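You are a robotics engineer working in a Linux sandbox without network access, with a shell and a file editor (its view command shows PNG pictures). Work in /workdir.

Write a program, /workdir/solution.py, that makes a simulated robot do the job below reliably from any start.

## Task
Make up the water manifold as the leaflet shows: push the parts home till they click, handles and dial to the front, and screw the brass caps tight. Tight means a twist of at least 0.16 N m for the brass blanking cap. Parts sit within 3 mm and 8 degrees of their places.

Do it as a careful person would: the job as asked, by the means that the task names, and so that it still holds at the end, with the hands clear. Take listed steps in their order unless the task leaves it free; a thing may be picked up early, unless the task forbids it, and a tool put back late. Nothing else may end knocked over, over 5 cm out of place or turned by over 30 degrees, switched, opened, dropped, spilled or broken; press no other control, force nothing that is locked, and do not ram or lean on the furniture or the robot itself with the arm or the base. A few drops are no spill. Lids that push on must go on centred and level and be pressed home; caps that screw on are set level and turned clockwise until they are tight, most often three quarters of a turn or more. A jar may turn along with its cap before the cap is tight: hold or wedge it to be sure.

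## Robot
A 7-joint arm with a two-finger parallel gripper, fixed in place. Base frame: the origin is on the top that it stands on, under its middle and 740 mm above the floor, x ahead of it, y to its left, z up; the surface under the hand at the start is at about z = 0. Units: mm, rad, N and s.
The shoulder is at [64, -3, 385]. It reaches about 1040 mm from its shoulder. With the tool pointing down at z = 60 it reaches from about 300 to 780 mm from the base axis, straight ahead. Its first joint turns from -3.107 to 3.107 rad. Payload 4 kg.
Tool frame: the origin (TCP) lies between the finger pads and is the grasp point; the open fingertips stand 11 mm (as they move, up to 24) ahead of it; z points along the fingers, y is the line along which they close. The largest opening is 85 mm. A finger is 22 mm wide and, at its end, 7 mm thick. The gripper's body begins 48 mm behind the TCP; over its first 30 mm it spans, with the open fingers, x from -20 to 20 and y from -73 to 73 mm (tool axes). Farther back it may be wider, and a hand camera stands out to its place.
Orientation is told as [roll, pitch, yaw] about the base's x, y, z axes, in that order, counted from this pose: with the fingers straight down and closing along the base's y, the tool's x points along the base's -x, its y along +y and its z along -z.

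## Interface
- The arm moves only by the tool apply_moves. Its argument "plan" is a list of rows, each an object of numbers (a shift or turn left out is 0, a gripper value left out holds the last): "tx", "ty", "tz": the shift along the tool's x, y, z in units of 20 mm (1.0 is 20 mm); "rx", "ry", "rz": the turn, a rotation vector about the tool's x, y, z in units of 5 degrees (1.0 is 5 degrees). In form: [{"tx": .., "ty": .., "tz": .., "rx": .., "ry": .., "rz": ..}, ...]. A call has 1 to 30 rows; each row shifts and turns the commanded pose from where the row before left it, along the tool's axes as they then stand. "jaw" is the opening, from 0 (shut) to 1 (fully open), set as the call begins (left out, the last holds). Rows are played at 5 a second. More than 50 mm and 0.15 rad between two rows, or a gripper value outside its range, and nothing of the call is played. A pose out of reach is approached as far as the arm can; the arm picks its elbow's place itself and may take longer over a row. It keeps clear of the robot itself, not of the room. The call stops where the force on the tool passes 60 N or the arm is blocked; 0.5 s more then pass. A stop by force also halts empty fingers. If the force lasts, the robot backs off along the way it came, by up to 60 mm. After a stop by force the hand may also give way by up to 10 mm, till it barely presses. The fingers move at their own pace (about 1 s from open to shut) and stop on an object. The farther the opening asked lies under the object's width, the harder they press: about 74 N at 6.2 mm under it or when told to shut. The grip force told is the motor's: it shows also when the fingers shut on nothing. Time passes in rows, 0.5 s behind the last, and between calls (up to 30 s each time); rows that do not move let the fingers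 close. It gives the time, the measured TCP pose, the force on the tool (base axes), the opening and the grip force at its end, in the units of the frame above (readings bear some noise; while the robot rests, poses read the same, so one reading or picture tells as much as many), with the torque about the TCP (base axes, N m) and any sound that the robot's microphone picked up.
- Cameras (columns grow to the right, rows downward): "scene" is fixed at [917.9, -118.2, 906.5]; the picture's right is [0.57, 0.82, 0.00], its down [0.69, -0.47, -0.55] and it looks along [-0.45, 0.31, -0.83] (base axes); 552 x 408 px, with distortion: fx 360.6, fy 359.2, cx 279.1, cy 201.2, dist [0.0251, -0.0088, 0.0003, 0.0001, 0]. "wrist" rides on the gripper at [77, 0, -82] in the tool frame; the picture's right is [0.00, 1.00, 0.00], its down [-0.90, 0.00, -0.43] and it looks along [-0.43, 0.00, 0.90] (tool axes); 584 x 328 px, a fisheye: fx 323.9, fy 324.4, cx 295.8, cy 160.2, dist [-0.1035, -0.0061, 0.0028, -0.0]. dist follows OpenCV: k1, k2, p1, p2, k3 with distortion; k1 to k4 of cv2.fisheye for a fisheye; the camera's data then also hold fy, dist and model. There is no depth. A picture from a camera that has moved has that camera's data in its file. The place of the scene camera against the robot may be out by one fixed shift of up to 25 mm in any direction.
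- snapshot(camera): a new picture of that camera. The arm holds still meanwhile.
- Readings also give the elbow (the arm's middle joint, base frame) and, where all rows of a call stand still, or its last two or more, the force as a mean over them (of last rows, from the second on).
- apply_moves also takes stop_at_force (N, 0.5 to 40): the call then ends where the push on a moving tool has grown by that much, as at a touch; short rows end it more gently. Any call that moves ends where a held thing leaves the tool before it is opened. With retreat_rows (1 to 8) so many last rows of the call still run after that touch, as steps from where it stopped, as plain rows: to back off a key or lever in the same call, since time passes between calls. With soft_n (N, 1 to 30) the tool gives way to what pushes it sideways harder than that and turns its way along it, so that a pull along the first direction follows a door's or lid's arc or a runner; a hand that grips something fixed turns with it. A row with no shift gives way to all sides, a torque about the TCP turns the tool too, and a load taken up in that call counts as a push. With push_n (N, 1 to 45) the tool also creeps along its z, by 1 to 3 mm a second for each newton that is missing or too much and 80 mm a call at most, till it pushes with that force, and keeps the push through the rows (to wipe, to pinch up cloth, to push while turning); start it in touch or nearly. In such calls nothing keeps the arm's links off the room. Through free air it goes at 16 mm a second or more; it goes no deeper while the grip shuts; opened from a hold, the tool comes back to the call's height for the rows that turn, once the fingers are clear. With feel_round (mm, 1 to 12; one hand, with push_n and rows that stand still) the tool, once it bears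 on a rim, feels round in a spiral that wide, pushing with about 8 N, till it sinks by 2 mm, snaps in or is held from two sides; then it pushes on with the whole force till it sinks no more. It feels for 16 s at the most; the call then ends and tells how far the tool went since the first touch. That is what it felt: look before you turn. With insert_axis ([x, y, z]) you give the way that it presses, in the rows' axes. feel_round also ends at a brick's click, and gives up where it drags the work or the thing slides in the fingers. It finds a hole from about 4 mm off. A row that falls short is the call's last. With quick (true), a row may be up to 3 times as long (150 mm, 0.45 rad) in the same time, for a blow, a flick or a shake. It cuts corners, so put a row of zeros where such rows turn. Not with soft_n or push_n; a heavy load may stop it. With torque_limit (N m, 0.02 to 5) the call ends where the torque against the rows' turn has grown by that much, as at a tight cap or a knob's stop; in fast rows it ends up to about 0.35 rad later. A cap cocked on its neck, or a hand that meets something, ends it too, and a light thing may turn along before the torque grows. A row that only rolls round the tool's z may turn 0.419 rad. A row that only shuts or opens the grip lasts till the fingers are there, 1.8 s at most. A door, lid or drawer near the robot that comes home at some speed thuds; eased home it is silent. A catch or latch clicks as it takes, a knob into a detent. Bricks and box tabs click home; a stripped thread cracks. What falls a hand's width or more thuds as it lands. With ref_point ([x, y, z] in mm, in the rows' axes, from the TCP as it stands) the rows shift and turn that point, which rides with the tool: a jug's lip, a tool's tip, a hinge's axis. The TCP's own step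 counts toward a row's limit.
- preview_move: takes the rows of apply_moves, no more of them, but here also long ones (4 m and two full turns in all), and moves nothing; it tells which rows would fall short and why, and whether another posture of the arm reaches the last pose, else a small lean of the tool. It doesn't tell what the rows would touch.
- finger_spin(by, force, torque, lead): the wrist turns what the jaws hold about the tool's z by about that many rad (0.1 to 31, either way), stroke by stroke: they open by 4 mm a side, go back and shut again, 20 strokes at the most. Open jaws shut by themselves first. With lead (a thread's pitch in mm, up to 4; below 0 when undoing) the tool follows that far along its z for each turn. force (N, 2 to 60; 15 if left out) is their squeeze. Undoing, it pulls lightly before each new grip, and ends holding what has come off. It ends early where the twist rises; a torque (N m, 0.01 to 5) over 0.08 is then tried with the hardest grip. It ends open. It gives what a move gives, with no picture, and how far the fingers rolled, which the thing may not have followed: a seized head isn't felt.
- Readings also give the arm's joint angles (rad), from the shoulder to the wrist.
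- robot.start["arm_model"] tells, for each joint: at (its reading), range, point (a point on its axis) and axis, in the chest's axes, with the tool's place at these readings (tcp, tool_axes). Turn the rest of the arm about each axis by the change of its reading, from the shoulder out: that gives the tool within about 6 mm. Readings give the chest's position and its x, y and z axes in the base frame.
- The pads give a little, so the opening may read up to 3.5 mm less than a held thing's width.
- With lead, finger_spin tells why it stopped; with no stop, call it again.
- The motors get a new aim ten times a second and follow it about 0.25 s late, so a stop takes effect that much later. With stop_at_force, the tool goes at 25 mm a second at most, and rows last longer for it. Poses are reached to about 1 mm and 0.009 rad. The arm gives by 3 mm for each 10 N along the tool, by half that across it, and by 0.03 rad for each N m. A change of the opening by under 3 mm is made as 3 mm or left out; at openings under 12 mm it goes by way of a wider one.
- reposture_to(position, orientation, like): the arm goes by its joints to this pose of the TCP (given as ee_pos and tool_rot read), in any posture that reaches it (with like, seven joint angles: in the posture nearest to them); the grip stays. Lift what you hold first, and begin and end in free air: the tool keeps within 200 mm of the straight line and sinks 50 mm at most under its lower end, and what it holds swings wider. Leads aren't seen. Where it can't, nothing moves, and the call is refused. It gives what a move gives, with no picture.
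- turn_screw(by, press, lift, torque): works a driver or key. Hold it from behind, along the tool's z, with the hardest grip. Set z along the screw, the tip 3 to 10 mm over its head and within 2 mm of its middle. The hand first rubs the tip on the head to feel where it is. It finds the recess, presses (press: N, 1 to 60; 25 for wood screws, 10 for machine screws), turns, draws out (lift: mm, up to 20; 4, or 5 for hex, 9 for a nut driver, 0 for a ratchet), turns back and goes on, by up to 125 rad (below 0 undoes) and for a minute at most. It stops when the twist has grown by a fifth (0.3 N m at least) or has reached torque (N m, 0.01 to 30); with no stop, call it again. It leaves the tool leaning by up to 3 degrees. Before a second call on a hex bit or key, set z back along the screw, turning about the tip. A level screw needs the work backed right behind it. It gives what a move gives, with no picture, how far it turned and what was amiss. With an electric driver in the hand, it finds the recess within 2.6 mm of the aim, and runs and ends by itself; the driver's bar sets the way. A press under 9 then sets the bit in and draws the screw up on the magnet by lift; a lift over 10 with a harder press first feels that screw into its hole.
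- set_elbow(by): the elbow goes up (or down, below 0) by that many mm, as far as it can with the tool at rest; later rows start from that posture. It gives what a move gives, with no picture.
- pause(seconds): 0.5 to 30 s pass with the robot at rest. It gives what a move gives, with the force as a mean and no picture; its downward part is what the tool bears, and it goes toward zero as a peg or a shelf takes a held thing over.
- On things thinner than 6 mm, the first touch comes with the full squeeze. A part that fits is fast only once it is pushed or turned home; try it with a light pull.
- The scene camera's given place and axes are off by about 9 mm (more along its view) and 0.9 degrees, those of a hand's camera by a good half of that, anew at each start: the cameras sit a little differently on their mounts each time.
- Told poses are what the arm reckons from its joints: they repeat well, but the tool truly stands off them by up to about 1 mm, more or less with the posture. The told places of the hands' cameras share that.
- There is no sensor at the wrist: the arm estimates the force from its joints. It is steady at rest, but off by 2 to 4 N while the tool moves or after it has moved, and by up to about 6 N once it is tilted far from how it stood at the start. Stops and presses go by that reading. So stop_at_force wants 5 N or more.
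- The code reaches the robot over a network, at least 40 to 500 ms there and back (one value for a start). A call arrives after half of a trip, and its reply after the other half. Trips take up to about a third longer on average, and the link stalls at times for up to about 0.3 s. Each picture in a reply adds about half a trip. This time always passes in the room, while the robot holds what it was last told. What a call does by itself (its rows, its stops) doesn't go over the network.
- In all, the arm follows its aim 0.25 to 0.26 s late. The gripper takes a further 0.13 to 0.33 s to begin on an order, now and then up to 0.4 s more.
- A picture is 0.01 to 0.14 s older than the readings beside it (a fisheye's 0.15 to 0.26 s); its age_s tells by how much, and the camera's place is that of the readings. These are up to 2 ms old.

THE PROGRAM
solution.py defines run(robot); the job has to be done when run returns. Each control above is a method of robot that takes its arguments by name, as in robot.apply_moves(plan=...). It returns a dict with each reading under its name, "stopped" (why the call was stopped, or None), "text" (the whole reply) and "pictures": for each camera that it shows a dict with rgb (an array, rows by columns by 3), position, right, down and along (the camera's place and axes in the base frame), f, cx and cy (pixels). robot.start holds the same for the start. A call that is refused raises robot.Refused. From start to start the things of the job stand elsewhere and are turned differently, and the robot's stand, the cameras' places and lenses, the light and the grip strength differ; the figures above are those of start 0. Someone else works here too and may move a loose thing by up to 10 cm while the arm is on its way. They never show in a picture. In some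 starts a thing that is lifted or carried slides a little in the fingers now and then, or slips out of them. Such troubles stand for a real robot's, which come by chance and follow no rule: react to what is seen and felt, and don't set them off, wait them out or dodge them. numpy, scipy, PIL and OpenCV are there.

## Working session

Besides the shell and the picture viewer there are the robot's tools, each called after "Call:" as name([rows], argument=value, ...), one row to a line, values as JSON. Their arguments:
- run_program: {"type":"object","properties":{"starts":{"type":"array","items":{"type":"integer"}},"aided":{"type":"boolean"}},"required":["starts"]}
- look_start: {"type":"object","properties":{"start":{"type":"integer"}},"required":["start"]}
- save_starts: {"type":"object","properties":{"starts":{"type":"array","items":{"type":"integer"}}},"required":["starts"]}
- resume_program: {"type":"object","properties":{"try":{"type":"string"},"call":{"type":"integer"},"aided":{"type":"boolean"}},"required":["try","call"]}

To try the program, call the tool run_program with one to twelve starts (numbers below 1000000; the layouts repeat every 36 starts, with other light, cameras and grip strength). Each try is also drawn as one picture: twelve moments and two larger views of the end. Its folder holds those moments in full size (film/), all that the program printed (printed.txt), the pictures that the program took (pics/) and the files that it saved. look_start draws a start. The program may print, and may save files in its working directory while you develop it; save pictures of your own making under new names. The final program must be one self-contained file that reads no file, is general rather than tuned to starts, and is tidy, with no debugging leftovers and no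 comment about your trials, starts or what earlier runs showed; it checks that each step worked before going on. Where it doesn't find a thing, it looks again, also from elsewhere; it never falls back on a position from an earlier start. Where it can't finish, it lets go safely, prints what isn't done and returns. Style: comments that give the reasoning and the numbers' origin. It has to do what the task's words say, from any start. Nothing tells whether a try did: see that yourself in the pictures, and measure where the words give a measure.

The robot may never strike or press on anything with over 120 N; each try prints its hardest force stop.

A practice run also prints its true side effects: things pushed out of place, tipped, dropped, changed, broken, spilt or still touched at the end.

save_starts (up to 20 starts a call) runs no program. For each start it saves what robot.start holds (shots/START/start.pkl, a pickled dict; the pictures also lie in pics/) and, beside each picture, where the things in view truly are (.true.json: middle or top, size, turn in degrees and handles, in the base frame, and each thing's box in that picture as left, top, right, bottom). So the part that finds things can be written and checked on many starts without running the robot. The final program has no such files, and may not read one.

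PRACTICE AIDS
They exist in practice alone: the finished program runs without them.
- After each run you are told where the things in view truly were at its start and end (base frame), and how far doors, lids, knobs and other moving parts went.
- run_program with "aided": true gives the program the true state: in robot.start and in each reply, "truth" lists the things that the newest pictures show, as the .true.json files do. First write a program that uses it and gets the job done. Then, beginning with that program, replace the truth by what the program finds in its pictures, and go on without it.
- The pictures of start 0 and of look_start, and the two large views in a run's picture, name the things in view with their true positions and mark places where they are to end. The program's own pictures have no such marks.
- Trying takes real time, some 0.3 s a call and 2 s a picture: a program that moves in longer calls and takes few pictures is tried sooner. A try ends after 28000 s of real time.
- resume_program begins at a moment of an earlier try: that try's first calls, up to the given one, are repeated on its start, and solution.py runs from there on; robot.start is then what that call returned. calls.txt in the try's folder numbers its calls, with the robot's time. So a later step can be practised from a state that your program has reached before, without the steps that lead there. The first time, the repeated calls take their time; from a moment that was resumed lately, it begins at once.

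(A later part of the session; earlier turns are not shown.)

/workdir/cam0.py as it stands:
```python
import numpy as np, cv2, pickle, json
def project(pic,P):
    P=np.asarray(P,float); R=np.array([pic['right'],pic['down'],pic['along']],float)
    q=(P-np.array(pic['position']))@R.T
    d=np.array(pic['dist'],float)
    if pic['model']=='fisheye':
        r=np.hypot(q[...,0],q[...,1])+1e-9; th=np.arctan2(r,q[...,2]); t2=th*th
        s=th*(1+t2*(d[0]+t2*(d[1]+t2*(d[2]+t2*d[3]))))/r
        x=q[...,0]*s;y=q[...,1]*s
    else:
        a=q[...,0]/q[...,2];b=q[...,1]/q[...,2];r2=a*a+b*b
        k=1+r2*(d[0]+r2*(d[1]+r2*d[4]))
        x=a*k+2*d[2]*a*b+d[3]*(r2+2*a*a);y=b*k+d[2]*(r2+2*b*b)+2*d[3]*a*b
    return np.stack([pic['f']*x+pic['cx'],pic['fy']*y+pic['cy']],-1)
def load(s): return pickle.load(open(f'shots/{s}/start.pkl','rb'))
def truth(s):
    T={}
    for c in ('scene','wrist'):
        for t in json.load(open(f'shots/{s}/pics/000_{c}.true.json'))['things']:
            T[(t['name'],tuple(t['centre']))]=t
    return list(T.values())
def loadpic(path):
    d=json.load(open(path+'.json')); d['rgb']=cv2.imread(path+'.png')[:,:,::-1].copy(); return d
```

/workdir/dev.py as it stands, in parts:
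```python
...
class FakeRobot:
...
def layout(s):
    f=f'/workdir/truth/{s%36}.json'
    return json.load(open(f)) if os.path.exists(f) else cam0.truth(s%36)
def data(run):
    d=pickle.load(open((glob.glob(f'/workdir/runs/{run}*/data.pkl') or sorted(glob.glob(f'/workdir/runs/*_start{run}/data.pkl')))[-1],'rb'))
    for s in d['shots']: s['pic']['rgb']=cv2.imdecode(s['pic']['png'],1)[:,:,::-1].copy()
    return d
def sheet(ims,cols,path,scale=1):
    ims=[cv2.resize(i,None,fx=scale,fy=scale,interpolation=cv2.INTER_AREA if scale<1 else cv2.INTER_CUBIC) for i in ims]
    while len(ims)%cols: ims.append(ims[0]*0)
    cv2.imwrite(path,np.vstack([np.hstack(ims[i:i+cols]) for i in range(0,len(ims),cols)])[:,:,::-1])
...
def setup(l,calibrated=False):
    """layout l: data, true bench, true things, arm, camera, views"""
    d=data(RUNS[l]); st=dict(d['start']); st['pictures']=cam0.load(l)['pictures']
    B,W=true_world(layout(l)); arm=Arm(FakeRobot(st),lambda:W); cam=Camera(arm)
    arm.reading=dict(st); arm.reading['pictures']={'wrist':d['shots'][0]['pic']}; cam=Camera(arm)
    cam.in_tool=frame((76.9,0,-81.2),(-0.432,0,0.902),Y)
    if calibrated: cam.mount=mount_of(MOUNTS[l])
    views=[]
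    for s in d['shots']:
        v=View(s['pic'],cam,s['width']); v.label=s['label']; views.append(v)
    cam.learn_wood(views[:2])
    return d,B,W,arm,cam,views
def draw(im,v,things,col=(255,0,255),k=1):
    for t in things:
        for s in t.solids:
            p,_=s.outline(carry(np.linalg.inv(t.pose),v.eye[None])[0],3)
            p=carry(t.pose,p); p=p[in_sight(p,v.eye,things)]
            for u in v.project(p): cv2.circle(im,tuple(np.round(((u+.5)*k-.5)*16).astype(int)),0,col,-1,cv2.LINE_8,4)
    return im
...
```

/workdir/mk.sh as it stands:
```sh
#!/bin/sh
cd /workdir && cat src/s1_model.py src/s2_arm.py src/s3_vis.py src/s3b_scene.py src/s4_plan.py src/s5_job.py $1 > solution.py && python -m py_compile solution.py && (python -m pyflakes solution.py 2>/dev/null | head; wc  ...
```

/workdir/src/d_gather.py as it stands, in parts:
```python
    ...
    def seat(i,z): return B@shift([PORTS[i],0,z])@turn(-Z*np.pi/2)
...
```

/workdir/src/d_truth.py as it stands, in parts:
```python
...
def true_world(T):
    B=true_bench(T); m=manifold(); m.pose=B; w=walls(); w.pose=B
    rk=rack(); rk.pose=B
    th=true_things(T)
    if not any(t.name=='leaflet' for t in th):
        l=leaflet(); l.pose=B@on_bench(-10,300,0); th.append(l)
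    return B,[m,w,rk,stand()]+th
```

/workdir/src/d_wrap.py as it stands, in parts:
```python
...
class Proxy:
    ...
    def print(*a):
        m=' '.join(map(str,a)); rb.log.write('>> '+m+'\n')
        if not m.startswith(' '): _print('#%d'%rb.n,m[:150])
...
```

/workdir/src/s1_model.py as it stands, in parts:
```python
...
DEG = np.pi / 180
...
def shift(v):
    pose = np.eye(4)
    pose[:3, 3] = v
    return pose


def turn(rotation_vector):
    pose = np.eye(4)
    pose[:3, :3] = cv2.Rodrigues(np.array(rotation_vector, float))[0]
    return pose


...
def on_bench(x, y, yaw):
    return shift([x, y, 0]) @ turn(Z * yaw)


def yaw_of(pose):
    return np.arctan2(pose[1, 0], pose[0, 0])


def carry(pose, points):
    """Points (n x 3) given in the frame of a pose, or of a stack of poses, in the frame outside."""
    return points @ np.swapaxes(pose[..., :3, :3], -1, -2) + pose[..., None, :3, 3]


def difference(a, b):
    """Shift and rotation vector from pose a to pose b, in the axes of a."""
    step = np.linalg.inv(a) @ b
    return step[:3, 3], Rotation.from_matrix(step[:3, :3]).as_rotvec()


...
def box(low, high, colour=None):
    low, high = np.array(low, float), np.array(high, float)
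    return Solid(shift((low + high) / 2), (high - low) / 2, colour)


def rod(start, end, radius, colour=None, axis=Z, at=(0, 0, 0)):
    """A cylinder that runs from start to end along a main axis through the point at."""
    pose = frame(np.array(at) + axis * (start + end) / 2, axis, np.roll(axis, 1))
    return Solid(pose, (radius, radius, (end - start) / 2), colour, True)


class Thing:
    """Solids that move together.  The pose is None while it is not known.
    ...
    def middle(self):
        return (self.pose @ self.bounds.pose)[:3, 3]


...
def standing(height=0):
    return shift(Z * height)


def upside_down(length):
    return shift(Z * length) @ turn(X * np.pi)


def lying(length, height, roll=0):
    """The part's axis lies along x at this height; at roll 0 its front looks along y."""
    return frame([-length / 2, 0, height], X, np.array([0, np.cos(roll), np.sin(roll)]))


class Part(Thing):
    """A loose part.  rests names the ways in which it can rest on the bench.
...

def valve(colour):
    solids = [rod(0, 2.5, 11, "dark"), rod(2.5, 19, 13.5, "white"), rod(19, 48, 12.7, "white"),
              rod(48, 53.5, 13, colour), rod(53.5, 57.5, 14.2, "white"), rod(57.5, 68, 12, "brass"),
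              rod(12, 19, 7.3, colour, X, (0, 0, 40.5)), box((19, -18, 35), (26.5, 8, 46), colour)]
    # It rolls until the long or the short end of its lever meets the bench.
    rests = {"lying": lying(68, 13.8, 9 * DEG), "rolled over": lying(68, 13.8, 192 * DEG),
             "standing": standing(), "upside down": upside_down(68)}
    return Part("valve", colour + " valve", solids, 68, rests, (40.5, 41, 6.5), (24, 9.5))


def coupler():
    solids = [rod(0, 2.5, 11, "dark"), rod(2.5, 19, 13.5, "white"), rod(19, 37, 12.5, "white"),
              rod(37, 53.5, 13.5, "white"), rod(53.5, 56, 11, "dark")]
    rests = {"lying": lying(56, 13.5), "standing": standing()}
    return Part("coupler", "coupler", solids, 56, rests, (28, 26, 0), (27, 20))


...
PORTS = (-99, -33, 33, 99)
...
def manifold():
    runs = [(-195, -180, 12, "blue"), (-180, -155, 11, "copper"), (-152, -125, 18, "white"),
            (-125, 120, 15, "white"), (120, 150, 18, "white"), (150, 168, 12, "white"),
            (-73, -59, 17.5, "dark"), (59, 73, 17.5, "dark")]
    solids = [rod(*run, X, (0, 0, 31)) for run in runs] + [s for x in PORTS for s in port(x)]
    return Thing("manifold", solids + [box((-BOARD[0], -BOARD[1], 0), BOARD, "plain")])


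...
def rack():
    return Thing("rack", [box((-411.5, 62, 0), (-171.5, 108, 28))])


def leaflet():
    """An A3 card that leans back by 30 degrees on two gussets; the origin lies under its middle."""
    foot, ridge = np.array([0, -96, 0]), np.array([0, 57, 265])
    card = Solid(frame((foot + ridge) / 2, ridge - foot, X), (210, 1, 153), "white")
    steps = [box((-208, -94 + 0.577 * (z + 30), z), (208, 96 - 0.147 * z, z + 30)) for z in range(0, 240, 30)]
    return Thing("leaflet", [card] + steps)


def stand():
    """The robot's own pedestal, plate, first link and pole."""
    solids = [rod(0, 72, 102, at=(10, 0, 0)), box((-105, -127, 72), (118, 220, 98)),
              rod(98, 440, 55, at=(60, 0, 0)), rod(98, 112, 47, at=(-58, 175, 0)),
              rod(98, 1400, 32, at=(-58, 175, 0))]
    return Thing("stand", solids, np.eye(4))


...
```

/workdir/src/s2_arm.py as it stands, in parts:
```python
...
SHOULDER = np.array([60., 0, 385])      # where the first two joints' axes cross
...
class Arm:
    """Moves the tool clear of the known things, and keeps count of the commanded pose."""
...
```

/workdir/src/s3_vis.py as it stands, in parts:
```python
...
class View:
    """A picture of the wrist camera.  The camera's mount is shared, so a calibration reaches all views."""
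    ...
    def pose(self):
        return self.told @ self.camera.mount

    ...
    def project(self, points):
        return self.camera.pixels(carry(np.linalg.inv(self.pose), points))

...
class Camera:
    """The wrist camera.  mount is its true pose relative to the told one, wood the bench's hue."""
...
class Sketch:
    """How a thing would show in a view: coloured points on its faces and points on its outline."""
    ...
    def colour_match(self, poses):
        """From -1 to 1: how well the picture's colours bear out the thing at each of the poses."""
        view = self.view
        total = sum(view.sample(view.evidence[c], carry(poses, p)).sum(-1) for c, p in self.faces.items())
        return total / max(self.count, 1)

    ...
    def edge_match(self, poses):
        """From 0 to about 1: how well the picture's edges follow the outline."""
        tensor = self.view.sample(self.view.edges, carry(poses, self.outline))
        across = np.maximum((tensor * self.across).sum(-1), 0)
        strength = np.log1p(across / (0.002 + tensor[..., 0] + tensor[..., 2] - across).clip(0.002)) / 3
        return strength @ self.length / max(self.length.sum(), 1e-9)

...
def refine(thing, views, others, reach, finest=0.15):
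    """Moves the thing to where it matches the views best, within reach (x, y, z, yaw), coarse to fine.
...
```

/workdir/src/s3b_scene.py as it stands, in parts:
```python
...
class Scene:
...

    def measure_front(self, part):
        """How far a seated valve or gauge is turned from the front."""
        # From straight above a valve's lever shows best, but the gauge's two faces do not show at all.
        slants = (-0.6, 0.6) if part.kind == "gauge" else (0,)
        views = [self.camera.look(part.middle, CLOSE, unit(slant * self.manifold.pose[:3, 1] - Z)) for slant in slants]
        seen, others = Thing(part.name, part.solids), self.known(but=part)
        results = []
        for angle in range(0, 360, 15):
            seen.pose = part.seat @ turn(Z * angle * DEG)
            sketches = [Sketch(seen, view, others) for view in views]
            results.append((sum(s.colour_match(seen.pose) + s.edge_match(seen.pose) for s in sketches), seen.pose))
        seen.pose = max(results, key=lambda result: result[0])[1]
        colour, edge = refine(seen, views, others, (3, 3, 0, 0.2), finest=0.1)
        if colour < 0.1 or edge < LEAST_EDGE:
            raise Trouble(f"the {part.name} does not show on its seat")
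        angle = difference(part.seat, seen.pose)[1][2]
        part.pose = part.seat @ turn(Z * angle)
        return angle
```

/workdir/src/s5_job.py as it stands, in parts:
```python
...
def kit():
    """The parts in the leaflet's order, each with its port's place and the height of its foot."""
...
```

```bash
cd /workdir && export OMP_NUM_THREADS=1 OPENBLAS_NUM_THREADS=1 && cat >> dev.py <<'EOF'
def replay(run):
    """views of a real run, with the run's own calibration; and things as the program knew them at each shot"""
    d=data(run); st=dict(d['start']); st['pictures']={'wrist':d['shots'][0]['pic']}
    arm=Arm(FakeRobot(st),lambda:[]); cam=Camera(arm); cam.in_tool=d['in_tool']; cam.mount=d['mount']; cam.wood=d['wood']
    views=[]
    for s in d['shots']:
        v=View(s['pic'],cam,s['width']); v.label=s['label']; views.append(v)
    def world(i):
        ts=[stand(),manifold(),rack(),leaflet()]+kit()
        for t,(n,p,s) in zip(ts,d['poses'][i]): t.pose=p; t.seated=s
        for t in ts[4:]:
            if ts[1].pose is not None: t.seat=ts[1].pose@shift([t.place[0],0,t.place[1]])@turn(-Z*np.pi/2)
        return ts
    return d,cam,views,world
def overlay(v,things,c=None,r=60,k=4):
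    im=cv2.resize(v.rgb,None,fx=k,fy=k,interpolation=cv2.INTER_CUBIC); raw=im.copy()
    draw(im,v,[t for t in things if t.pose is not None and t.name not in('stand',)],k=k)
    if c is None: return raw,im
    u=np.round(v.project(np.array([c]))[0]*k).astype(int); R=r*k
    f=lambda a: cv2.copyMakeBorder(a,R,R,R,R,0)[np.clip(u[1],0,a.shape[0]):,np.clip(u[0],0,a.shape[1]):][:2*R,:2*R]
    return f(raw),f(im)
EOF
cat > t30.py <<'EOF'
from dev import *
ims=[]
for run in ('032_start36','032_start39','032_start43'):
    d,cam,views,world=replay(run)
    i=[k for k,v in enumerate(views) if 'measure_front' in v.label][0]
    W=world(i); p=W[8]; v=views[i]
    others=[t for t in W if t.pose is not None and t is not p]
    seen=Thing(p.name,p.solids)
    res=[]
    for a in range(0,360,15):
        seen.pose=p.seat@turn(Z*a*DEG); s=Sketch(seen,v,others); res.append((round(float(s.colour_match(seen.pose)),2),round(float(s.edge_match(seen.pose)),2)))
    print(res)
    seen.pose=p.seat@turn(Z*15*DEG*np.argmax(np.sum(res,1)))
    print(refine(seen,[v],others,(3,3,0,.2),finest=.1),difference(p.seat,seen.pose))
    ims+=list(overlay(v,others+[seen],p.middle+20*Z,r=50))
sheet(ims[0::2]+ims[1::2],3,'/tmp/a.png')
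EOF
python t30.py; cut -c1-210 runs/032_start38/log.txt | sed -n '115,140p'
```

```text
[(-0.26, 0.51), (-0.37, 0.39), (-0.49, 0.34), (-0.63, 0.32), (-0.69, 0.31), (-0.78, 0.3), (-0.76, 0.31), (-0.79, 0.31), (-0.76, 0.32), (-0.76, 0.3), (-0.78, 0.29), (-0.76, 0.29), (-0.8, 0.32), (-0.78, 0.29), (-0.77, 0.28), (-0.77, 0.29), (-0.77, 0.28), (-0.77, 0.26), (-0.79, 0.28), (-0.77, 0.3), (-0.77, 0.32), (-0.66, 0.31), (-0.53, 0.34), (-0.39, 0.4)]
[-0.24  0.59] (array([1.25, 1.33, 0.  ]), array([ 0.  ,  0.  , -0.06]))
[(-0.36, 0.46), (-0.43, 0.37), (-0.56, 0.34), (-0.65, 0.33), (-0.74, 0.31), (-0.77, 0.34), (-0.78, 0.33), (-0.77, 0.32), (-0.79, 0.31), (-0.79, 0.3), (-0.78, 0.31), (-0.78, 0.29), (-0.8, 0.29), (-0.77, 0.28), (-0.78, 0.29), (-0.78, 0.3), (-0.79, 0.29), (-0.8, 0.28), (-0.77, 0.28), (-0.79, 0.32), (-0.72, 0.32), (-0.61, 0.31), (-0.46, 0.36), (-0.31, 0.47)]
[-0.27  0.53] (array([0.43, 1.41, 0.  ]), array([ 0.  ,  0.  , -0.16]))
[(-0.25, 0.41), (-0.33, 0.33), (-0.42, 0.27), (-0.52, 0.27), (-0.62, 0.28), (-0.69, 0.29), (-0.73, 0.3), (-0.71, 0.27), (-0.73, 0.23), (-0.72, 0.23), (-0.71, 0.23), (-0.71, 0.21), (-0.73, 0.21), (-0.72, 0.22), (-0.74, 0.22), (-0.74, 0.23), (-0.73, 0.22), (-0.74, 0.22), (-0.74, 0.22), (-0.72, 0.25), (-0.72, 0.26), (-0.64, 0.27), (-0.52, 0.26), (-0.38, 0.33)]
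[-0.24  0.53] (array([0.18, 2.7 , 0.  ]), array([ 0.  ,  0.  , -0.04]))
#109 218.2 apply_moves19 {'stop_at_force': 9} p=[297.1, 527.7, 71.4] F=[-0.3, 0.2, -0.5] w=34.9 q=[1.3, 1.2, 0.2, 1.0, -0.0, 1.2, 0.4]  
#110 219.8 apply_moves1 {'jaw': 0.0} p=[298.1, 527.9, 71.7] F=[2.6, 0.2, 0.3] w=14.8 q=[1.3, 1.2, 0.2, 1.0, -0.0, 1.2, 0.4]  
#111 221.6 apply_moves6 {'stop_at_force': 25} p=[297.5, 528.1, 102.1] F=[0.4, 0.8, -0.4] w=14.8 q=[1.3, 1.1, 0.1, 1.0, -0.0, 1.3, 0.4]  
#112 226.0 apply_moves18  p=[214.7, 183.4, 160.3] F=[-0.2, 0.3, -0.3] w=14.8 q=[1.1, 0.5, 0.3, 2.3, -0.2, 0.7, 0.3]  
#113 229.2 apply_moves13 {'stop_at_force': 7} p=[214.7, 183.8, 122.1] F=[0.8, -0.5, -1.1] w=14.8 q=[1.1, 0.6, 0.2, 2.3, -0.2, 0.5, 0.3]  
>>   insert short pipe: touched False at 7.3 F [ 0.8 -0.5 -1.1]
#114 230.4 apply_moves1 {'jaw': 0.3270588235294118} p=[214.7, 183.8, 122.1] F=[-0.1, -0.4, -0.8] w=28.4 q=[1.1, 0.6, 0.2, 2.3, -0.2, 0.5, 0.3]  
#115 231.6 apply_moves3  p=[214.7, 184.3, 182.8] F=[0.4, 0.7, 0.4] w=28.4 q=[1.1, 0.5, 0.3, 2.2, -0.1, 0.7, 0.3]  
>> trouble: the way is out of reach
#116 232.8 apply_moves3  p=[214.7, 184.2, 232.6] F=[0.4, -0.4, -0.4] w=28.4 q=[1.1, 0.3, 0.3, 2.2, -0.1, 0.9, 0.2]  
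#117 233.7 set_elbow {'by': 400} p=[214.6, 184.2, 232.2] F=[0.6, -0.5, -0.1] w=28.4 q=[1.1, 0.3, 0.3, 2.2, -0.1, 0.9, 0.2]  OUT OF REACH
>> trouble: the way is out of reach
#118 234.9 apply_moves3  p=[214.6, 184.3, 282.2] F=[-0.6, 0.4, 0.1] w=28.4 q=[1.2, 0.2, 0.3, 2.1, -0.0, 1.1, 0.2]  
#119 235.8 set_elbow {'by': 400} p=[214.6, 184.4, 282.2] F=[-0.6, 0.3, 0.3] w=28.4 q=[1.2, 0.2, 0.3, 2.1, -0.0, 1.1, 0.2]  OUT OF REACH
>> trouble: the way is out of reach
#120 236.8 apply_moves2  p=[214.7, 183.7, 332.8] F=[0.0, -0.3, -0.3] w=28.4 q=[1.2, 0.1, 0.3, 2.0, -0.0, 1.3, 0.1]  
#121 237.8 set_elbow {'by': 400} p=[214.6, 183.7, 332.3] F=[0.4, -0.5, -0.4] w=28.4 q=[1.2, 0.1, 0.3, 2.0, -0.0, 1.3, 0.1]  OUT OF REACH
>> trouble: the way is out of reach
#122 238.8 apply_moves2  p=[213.9, 184.2, 382.8] F=[0.7, 0.5, 0.9] w=28.4 q=[1.2, 0.1, 0.3, 1.9, 0.0, 1.4, 0.1]  
#123 239.7 set_elbow {'by': 400} p=[214.1, 184.1, 382.4] F=[0.6, 0.4, 0.5] w=28.4 q=[1.2, 0.1, 0.3, 1.9, 0.0, 1.4, 0.1]  OUT OF REACH
>> trouble: the way is out of reach
#124 240.9 apply_moves3  p=[214.5, 184.1, 432.5] F=[0.0, 0.7, -1.2] w=28.4 q=[1.2, 0.0, 0.3, 1.8, 0.0, 1.6, 0.1]  
#125 241.8 set_elbow {'by': 400} p=[214.5, 184.1, 432.1] F=[0.0, 0.7, -1.1] w=28.4 q=[1.2, 0.0, 0.3, 1.8, 0.0, 1.6, 0.1]  OUT OF REACH
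>> trouble: the way is out of reach
#126 242.9 apply_moves2  p=[214.6, 184.2, 482.3] F=[-0.7, 0.3, -0.8] w=28.4 q=[1.2, 0.0, 0.3, 1.6, 0.0, 1.8, 0.1]  
#127 243.8 set_elbow {'by': 400} p=[214.5, 184.2, 481.8] F=[-0.7, 0.2, -0.7] w=28.4 q=[1.2, 0.0, 0.3, 1.6, 0.0, 1.8, 0.1]  OUT OF REACH
```

View /tmp/a.png

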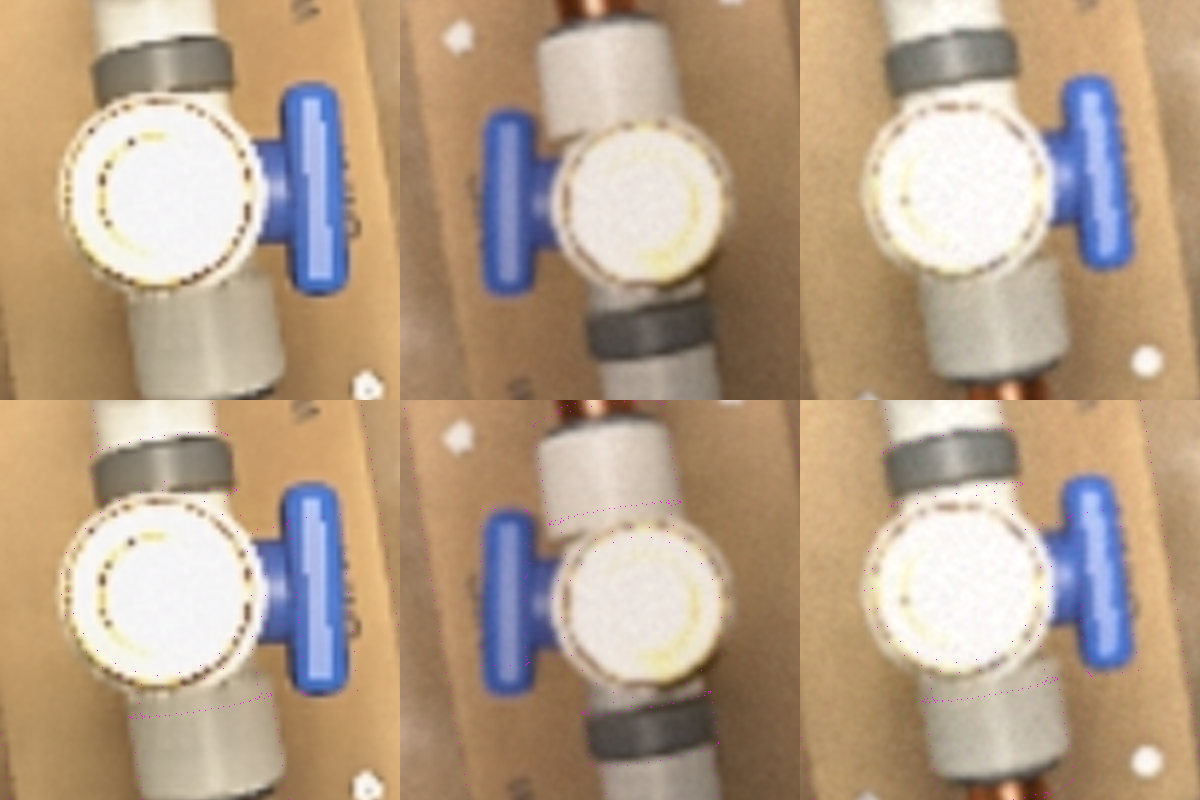

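```bash
cd /workdir && export OMP_NUM_THREADS=1 OPENBLAS_NUM_THREADS=1 && sed -i 's/def draw(im,v,things,col=(255,0,255),k=1):/def draw(im,v,things,col=(255,0,255),k=1,step=3):/; s/v.eye\[None\])\[0\],3)/v.eye[None])[0],step)/; s/    draw(im,v,\[t for t in things if t.pose is not None and t.name not in(.stand.,)\],k=k)/    draw(im,v,[t for t in things if t.pose is not None and t.name not in("stand",)],k=k,step=1.2)/; s/astype(int)),0,col,-1,cv2.LINE_8,4)/astype(int)),12 if k>2 else 0,col,-1,cv2.LINE_8,4)/' dev.py && cat > t31.py <<'EOF'
from dev import *
ims=[]
for run in ('032_start36','032_start39','032_start43'):
    d,cam,views,world=replay(run)
    i=[k for k,v in enumerate(views) if 'measure_front' in v.label][0]
    W=world(i-1); p=W[8]
    for j in (i-2,i-1):
        ims.append(overlay(views[j],[p],p.middle,r=75,k=3))
sheet([a for a,b in ims[0::2]]+[b for a,b in ims[0::2]]+[b for a,b in ims[1::2]],3,'/tmp/a.png')
EOF
python t31.py
```

```text
(no output)
```

View /tmp/a.png

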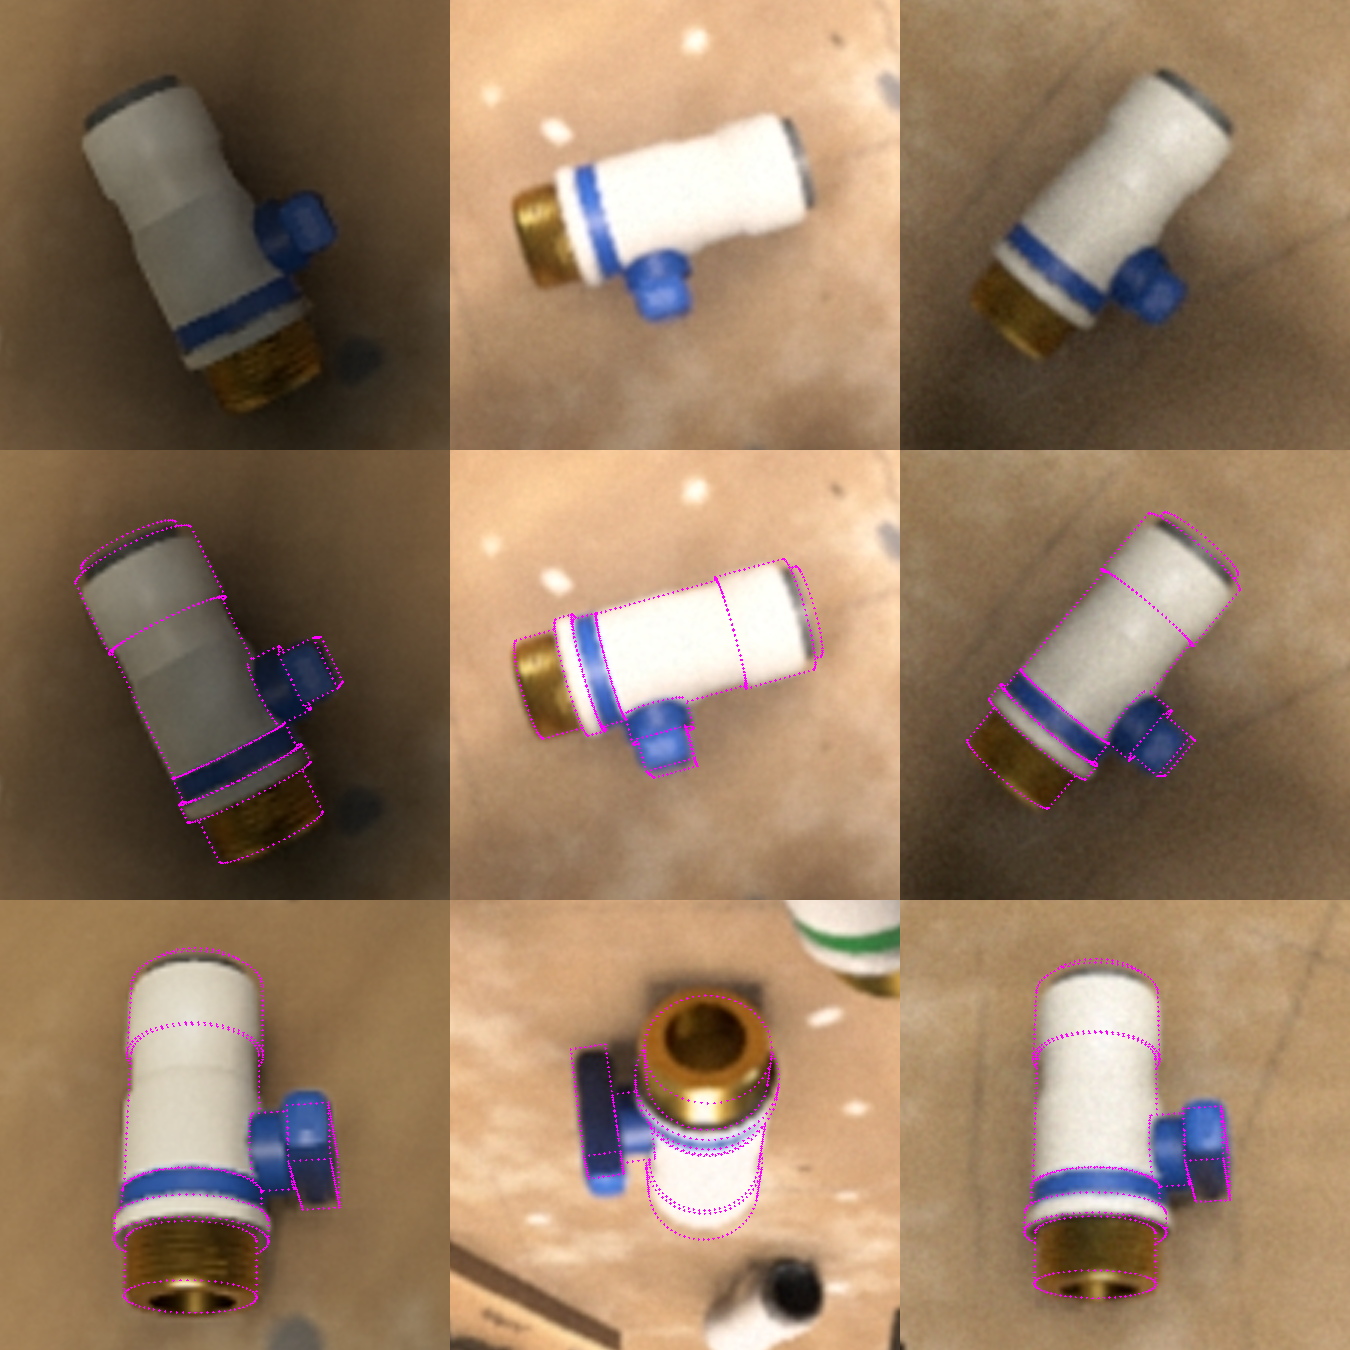

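```bash
cd /workdir && export OMP_NUM_THREADS=1 OPENBLAS_NUM_THREADS=1 && python - <<'EOF'
import re
s=open('src/s1_model.py').read()
old=s[s.index("def valve(colour):"):s.index("def coupler():")]
new='''def valve(colour):
    # Its flat brass end mirrors the lamps, so that may show in any colour.
    solids = [rod(0.8, 3.3, 10.5, "dark"), rod(3.3, 19, 13.5, "white"), rod(19, 48, 12.7, "white"),
              rod(48, 53.5, 13, colour), rod(53.5, 57.5, 14.5, "white"), rod(57.5, 67.9, 12.5, "brass"),
              rod(67.9, 68, 12.5, "plain"), rod(12, 19, 7.3, colour, X, (0, 0, 40.5)),
              box((19, -16, 35), (26.5, 16, 46), colour)]
    # It rolls until one end of its lever meets the bench.
    rests = {"lying": lying(68, 13.8, 3 * DEG), "rolled over": lying(68, 13.8, 177 * DEG),
             "standing": standing(), "upside down": upside_down(68)}
    return Part("valve", colour + " valve", solids, 68, rests, (40.5, 41, 6.5), (24, 9.5))


'''
open('src/s1_model.py','w').write(s.replace(old,new))
EOF
cat > t31.py <<'EOF'
from dev import *
ims=[]
for run in ('032_start36','032_start39','032_start43'):
    d,cam,views,world=replay(run)
    i=[k for k,v in enumerate(views) if 'measure_front' in v.label][0]
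    W=world(i-1); p=W[8]
    rest=[r for r in (lying(68,13.8,9*DEG),lying(68,13.8,192*DEG))]
    k=int(abs((p.pose@np.linalg.inv(rest[1]))[2,2]-1)<1e-3)
    p.pose=p.pose@np.linalg.inv(rest[k])@list(p.rests.values())[k]
    print(k,refine(p,[views[i-2]],[],(3,3,0,.1)))
    for j in (i-2,i-1):
        ims.append(overlay(views[j],[p],p.middle,r=60,k=4)[1])
    tr=[t for t in views and d['shots'][i].get('truth') or []]
    p.pose=p.seat@shift(1.2*Z); others=[t for t in world(i)[:8]]
    print(refine(p,[views[i]],others,(3,3,0,.3),finest=.1),difference(p.seat,p.pose)[0],difference(p.seat,p.pose)[1]/DEG)
    ims.append(overlay(views[i],[p],p.middle,r=40,k=6)[1])
sheet(ims,3,'/tmp/a.png')
print([ (t['name'],t.get('size')) for t in layout(0)])
EOF
python t31.py
```

```text
0 [0.84 0.6 ]
[0.7  0.58] [0.98 0.83 1.2 ] [ 0.    0.   -6.98]
0 [0.85 0.61]
[0.62 0.58] [-0.51 -1.75  1.2 ] [ 0.    0.   -7.52]
0 [0.88 0.61]
[0.72 0.55] [0.41 2.55 1.2 ] [ 0.    0.   -6.45]
[('long copper pipe', [15.0, 15.0, 96.0]), ('short copper pipe', [15.0, 15.0, 66.0]), ('long copper pipe', [15.0, 15.0, 96.0]), ('short copper pipe', [15.0, 15.0, 66.0]), ('blue service valve', [32.0, 40.0, 68.0]), ('red service valve', [32.0, 40.0, 68.0]), ('green service valve', [32.0, 40.0, 68.0]), ('brass blanking cap', [32.0, 32.0, 18.0]), ('brass blanking cap', [32.0, 32.0, 18.0]), ('brass blanking cap', [32.0, 32.0, 18.0]), ('straight coupler', [27.0, 27.0, 56.0]), ('test gauge', [50.0, 24.0, 96.0]), ('manifold leaflet', [420.0, 193.0, 265.0])]
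```

View /tmp/a.png

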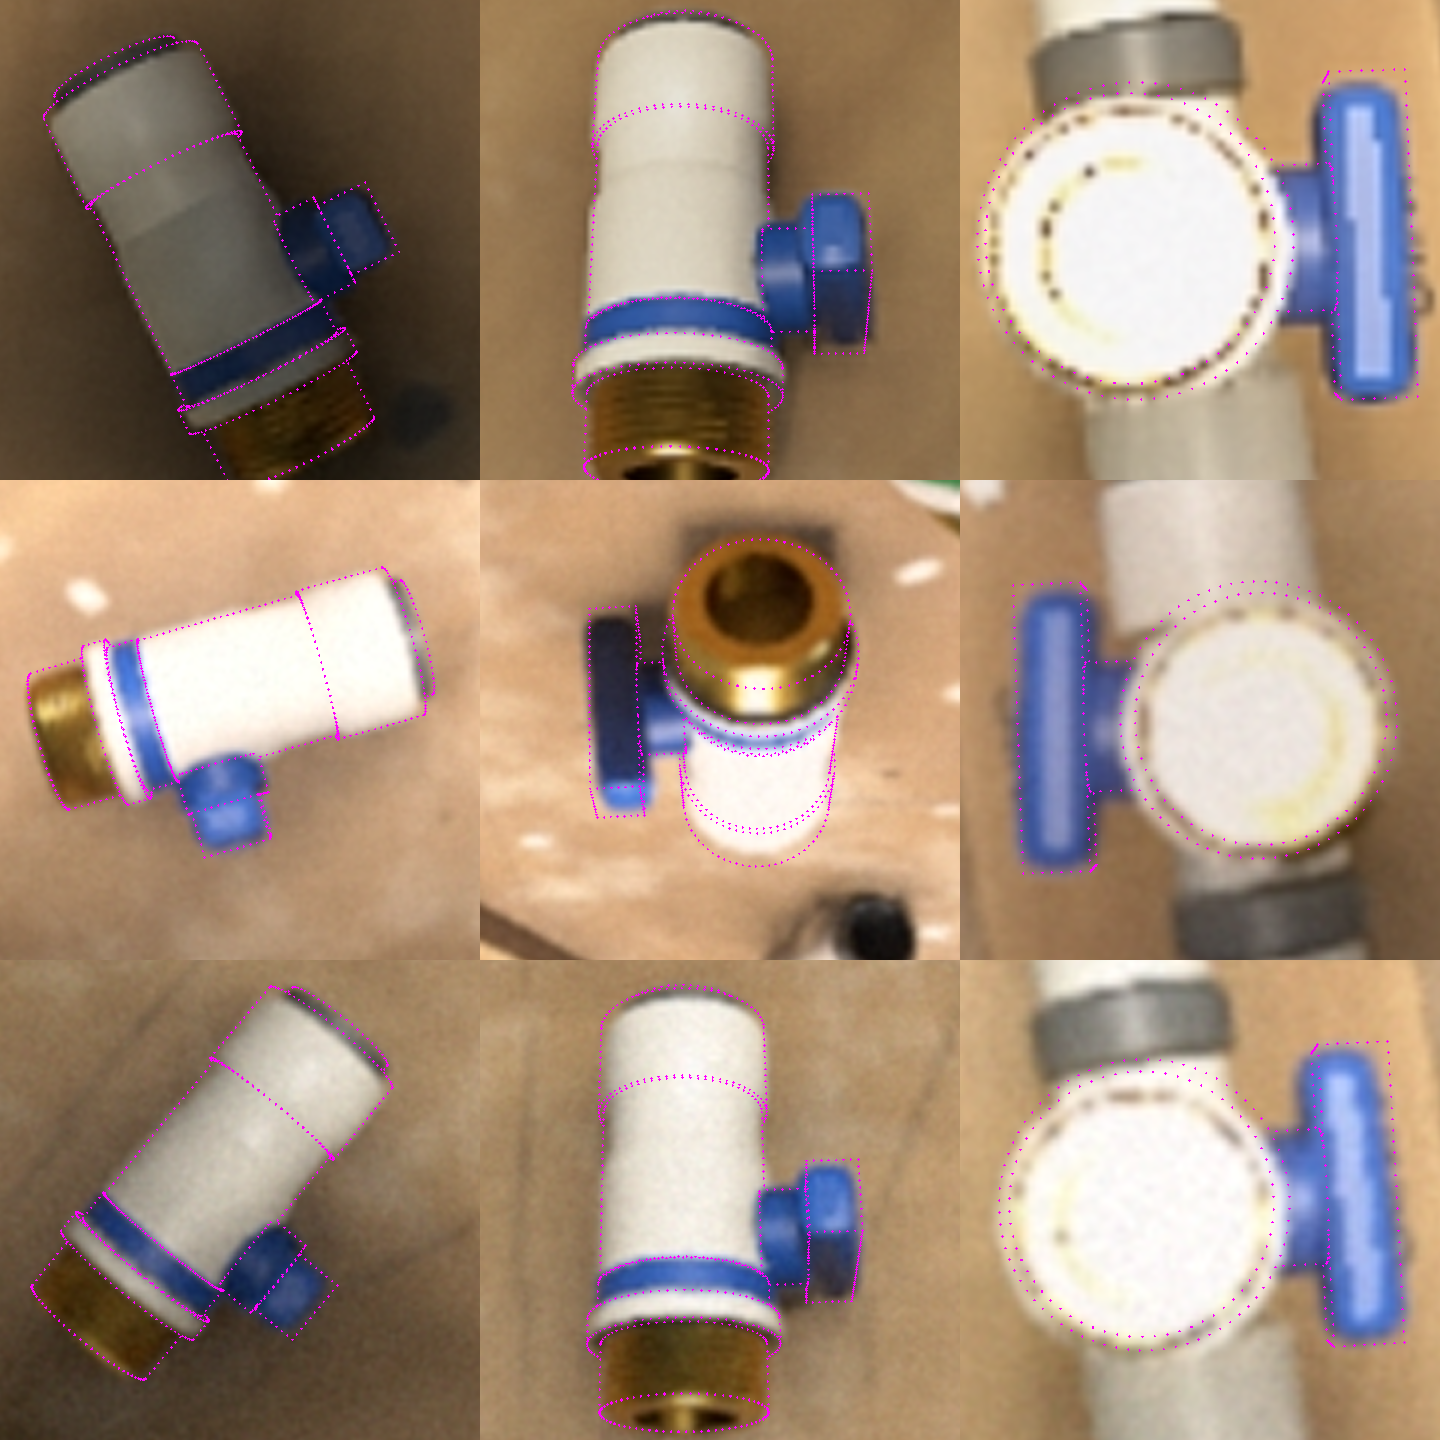

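```bash
cd /workdir && export OMP_NUM_THREADS=1 OPENBLAS_NUM_THREADS=1 && sed -i 's/rod(53.5, 57.5, 14.5, "white"), rod(57.5, 67.9, 12.5, "brass")/rod(53.5, 57.5, 14, "white"), rod(57.5, 67.9, 12.2, "brass")/; s/rod(67.9, 68, 12.5, "plain"), rod(12, 19, 7.3/rod(67.9, 68, 12.2, "plain"), rod(12, 18.5, 7.3/; s/box((19, -16, 35), (26.5, 16, 46), colour)/box((18.5, -15.3, 35), (26, 15.3, 46), colour)/' src/s1_model.py && cat > t32.py <<'EOF'
from dev import *
ims=[]
for run,tr in (('032_start36',-6),('032_start39',-10),('032_start43',-3)):
    d,cam,views,world=replay(run)
    for i in [k for k,v in enumerate(views) if 'measure_front' in v.label][:3]:
        W=world(i); p=W[8]; p.pose=p.seat@shift(1.2*Z); others=W[:8]
        lever=Thing('lever',p.solids[-1:],p.pose)
        body=Thing('body',p.solids[:-2],p.pose)
        r=refine(lever,[views[i]],others+[body],(4,4,0,.3),finest=.03)
        b=Thing('b',[rod(67.9,68,12.2,'white'),rod(53.5,57.5,14,'white')],p.pose); r2=refine(b,[views[i]],others,(3,3,0,0),finest=.03)
        m=carry(np.linalg.inv(p.seat),lever.middle[None])[0]
        print(tr,r,'lever yaw %.1f'%(difference(p.seat,lever.pose)[1][2]/DEG),'bearing %.1f'%(np.arctan2(m[1],m[0])/DEG),m,difference(p.seat,b.pose)[0])
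EOF
python t32.py
```

```text
-6 [0.91 0.88] lever yaw -6.5 bearing -6.5 [23.14 -2.65 41.7 ] [1.73 1.04 1.2 ]
-6 [0.9  0.88] lever yaw -6.2 bearing -6.8 [23.44 -2.79 41.7 ] [1.96 0.9  1.2 ]
-6 [0.9  0.88] lever yaw -6.4 bearing -5.8 [23.28 -2.37 41.7 ] [1.98 1.16 1.2 ]
-10 [0.9 0.8] lever yaw -10.1 bearing -11.6 [21.77 -4.45 41.7 ] [ 0.47 -1.36  1.2 ]
-10 [0.89 0.82] lever yaw -10.1 bearing -11.9 [21.85 -4.59 41.7 ] [ 0.87 -0.84  1.2 ]
-10 [0.89 0.78] lever yaw -9.5 bearing -11.7 [21.8  -4.53 41.7 ] [ 1.05 -0.47  1.2 ]
-3 [0.9 0.8] lever yaw -2.1 bearing 0.4 [22.39  0.16 41.7 ] [0.42 2.91 1.2 ]
-3 [0.91 0.79] lever yaw -2.3 bearing -0.4 [22.13 -0.17 41.7 ] [-0.03  2.98  1.2 ]
-3 [0.91 0.81] lever yaw -2.4 bearing -0.6 [22.47 -0.25 41.7 ] [0.44 2.67 1.2 ]
```

```bash
cd /workdir && export OMP_NUM_THREADS=1 OPENBLAS_NUM_THREADS=1 && cat src/d_truth.py && cat t9.py && cat > t33.py <<'EOF'
from dev import *
seen={}
for l in range(36):
    B,W=true_world(layout(l))
    key=(tuple(B[:2,3].round()),round(yaw_of(B)/DEG))
    seen.setdefault(key,[]).append(l)
for k,ls in seen.items():
    B=on_bench(*k[0],k[1]*DEG)
    print(k,ls,[round(np.hypot(*(carry(B,np.array([[x,0,0.]]))[0]-SHOULDER)[:2])) for x in PORTS])
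print(cam0.load(0)['arm_model']['range'])
EOF
python t33.py
```

```text
def true_bench(T):
    L=np.array([t['centre'][:2] for t in T if t['name'].startswith('long')]); S=np.array([t['centre'][:2] for t in T if t['name'].startswith('short')])
    d=S.mean(0)-L.mean(0); yaw=np.round(np.arctan2(d[1],d[0])/(np.pi/4))*np.pi/4
    c=np.r_[L,S].mean(0)
    return on_bench(c[0],c[1],yaw)@shift([267.5,-85,0])
def true_things(T):
    """model things from a truth list"""
    out=[]
    for t in T:
        n=t['name']; c=np.array(t['centre'],float); yaw=t['yaw']*DEG
        if 'pipe' in n:
            p=pipe(n.split()[0]+' pipe',96 if 'long' in n else 66); p.rest='racked'; p.pose=shift([c[0],c[1],6]); out.append(p); continue
        elif 'valve' in n:
            p=valve(n.split()[0]); p.rest='lying'; g=on_bench(c[0],c[1],yaw+np.pi/2)@shift([0,-7,0])
        elif 'coupler' in n:
            p=coupler(); p.rest='lying'; g=on_bench(c[0],c[1],yaw+np.pi/2)
        elif 'cap' in n:
            p=cap(); p.rest='standing'; g=on_bench(c[0],c[1],0)
        elif 'gauge' in n:
            p=gauge(); p.rest='lying' if t['tilt']>45 else 'standing'; g=on_bench(c[0],c[1],yaw-np.pi/2)
        else:
            p=leaflet(); p.pose=on_bench(c[0],c[1],yaw); out.append(p); continue
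        p.pose=g@p.rests[p.rest]; out.append(p)
    return out
def true_world(T):
    B=true_bench(T); m=manifold(); m.pose=B; w=walls(); w.pose=B
    rk=rack(); rk.pose=B
    th=true_things(T)
    if not any(t.name=='leaflet' for t in th):
        l=leaflet(); l.pose=B@on_bench(-10,300,0); th.append(l)
    return B,[m,w,rk,stand()]+th
from dev import *
V=len(sys.argv)>1
for s in ([int(a) for a in sys.argv[1:]] or range(36)):
    st=cam0.load(s); B,W=true_world(layout(s))
    arm=Arm(FakeRobot(st),lambda:W); pl=Planner(arm)
    def seat(i,z): return B@shift([PORTS[i],0,z])@turn(-Z*np.pi/2)
    steps=[('long pipe',0,49),('short pipe',1,49),('long pipe',2,49),('short pipe',3,49),('blue valve',0,119),('red valve',1,89),('green valve',2,119),('coupler',3,89),('cap',1,152),('cap',0,182),('cap',2,182),('gauge',3,119)]
    out=[];t0=time.time()
    cur=from_polar(to_polar(B@DOWN)[0],400,200,0,0,0); start=(cur,arm.plan(arm.pose,arm.angles,cur,85)[1])
    for n,i,z in steps:
        c=[t for t in W if t.name==n and not getattr(t,'fitted',0)]
        if not c: out.append(n+':absent'); continue
        p=c[0]; t1=time.time()
        for kind,margin in (('fit',7),('rest',7),('fit',2.5),('rest',2.5)):
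            r=pl.fitting(p,p.pose,seat(i,z),start,margin) if kind=='fit' else pl.resting(p,seat(i,z),B,start,margin)
            if r: break
        if not r: out.append('%s:FAIL(%d,r%.0f)'%(n.upper(),len(pl.free_holds(p,holds(p,p.pose),2.5)),np.hypot(*(p.middle-SHOULDER)[:2])))
        elif (kind,margin)!=('fit',7): out.append('%s:%s%.0f(%.0fs)'%(n[:5],kind,margin,time.time()-t1))
        p.pose=seat(i,z); p.fitted=True
    print(s,'%.0fs'%(time.time()-t0),' '.join(out),flush=True)
((np.float64(420.0), np.float64(213.0)), 0) [0, 4, 7, 11, 13, 18, 24] [337, 390, 447, 506]
((np.float64(349.0), np.float64(48.0)), -135) [1, 10, 21, 25] [378, 320, 267, 220]
((np.float64(213.0), np.float64(280.0)), -90) [2] [409, 348, 291, 237]
((np.float64(430.0), np.float64(237.0)), 180) [3] [525, 468, 412, 360]
((np.float64(213.0), np.float64(-320.0)), -90) [5, 9, 22, 26, 32, 33, 34] [269, 325, 385, 446]
((np.float64(447.0), np.float64(-146.0)), -45) [6, 8, 23, 28] [326, 384, 444, 505]
((np.float64(420.0), np.float64(163.0)), 0) [12] [308, 365, 425, 487]
((np.float64(376.0), np.float64(-75.0)), -45) [14, 19] [246, 297, 353, 412]
((np.float64(470.0), np.float64(163.0)), 0) [15, 17] [351, 411, 472, 534]
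((np.float64(483.0), np.float64(-181.0)), -45) [16] [370, 430, 491, 553]
((np.float64(380.0), np.float64(-113.0)), 180) [20] [434, 371, 308, 248]
((np.float64(213.0), np.float64(180.0)), -90) [27] [318, 262, 212, 173]
((np.float64(420.0), np.float64(118.0)), -135) [29, 31, 35] [469, 409, 350, 294]
((np.float64(377.0), np.float64(-75.0)), -45) [30] [247, 298, 354, 413]
[[-3.05433, 3.05433], [-2.19911, 2.19911], [-3.05433, 3.05433], [0.03491, 2.53073], [-3.05433, 3.05433], [-2.04204, 2.04204], [-3.05433, 3.05433]]
```

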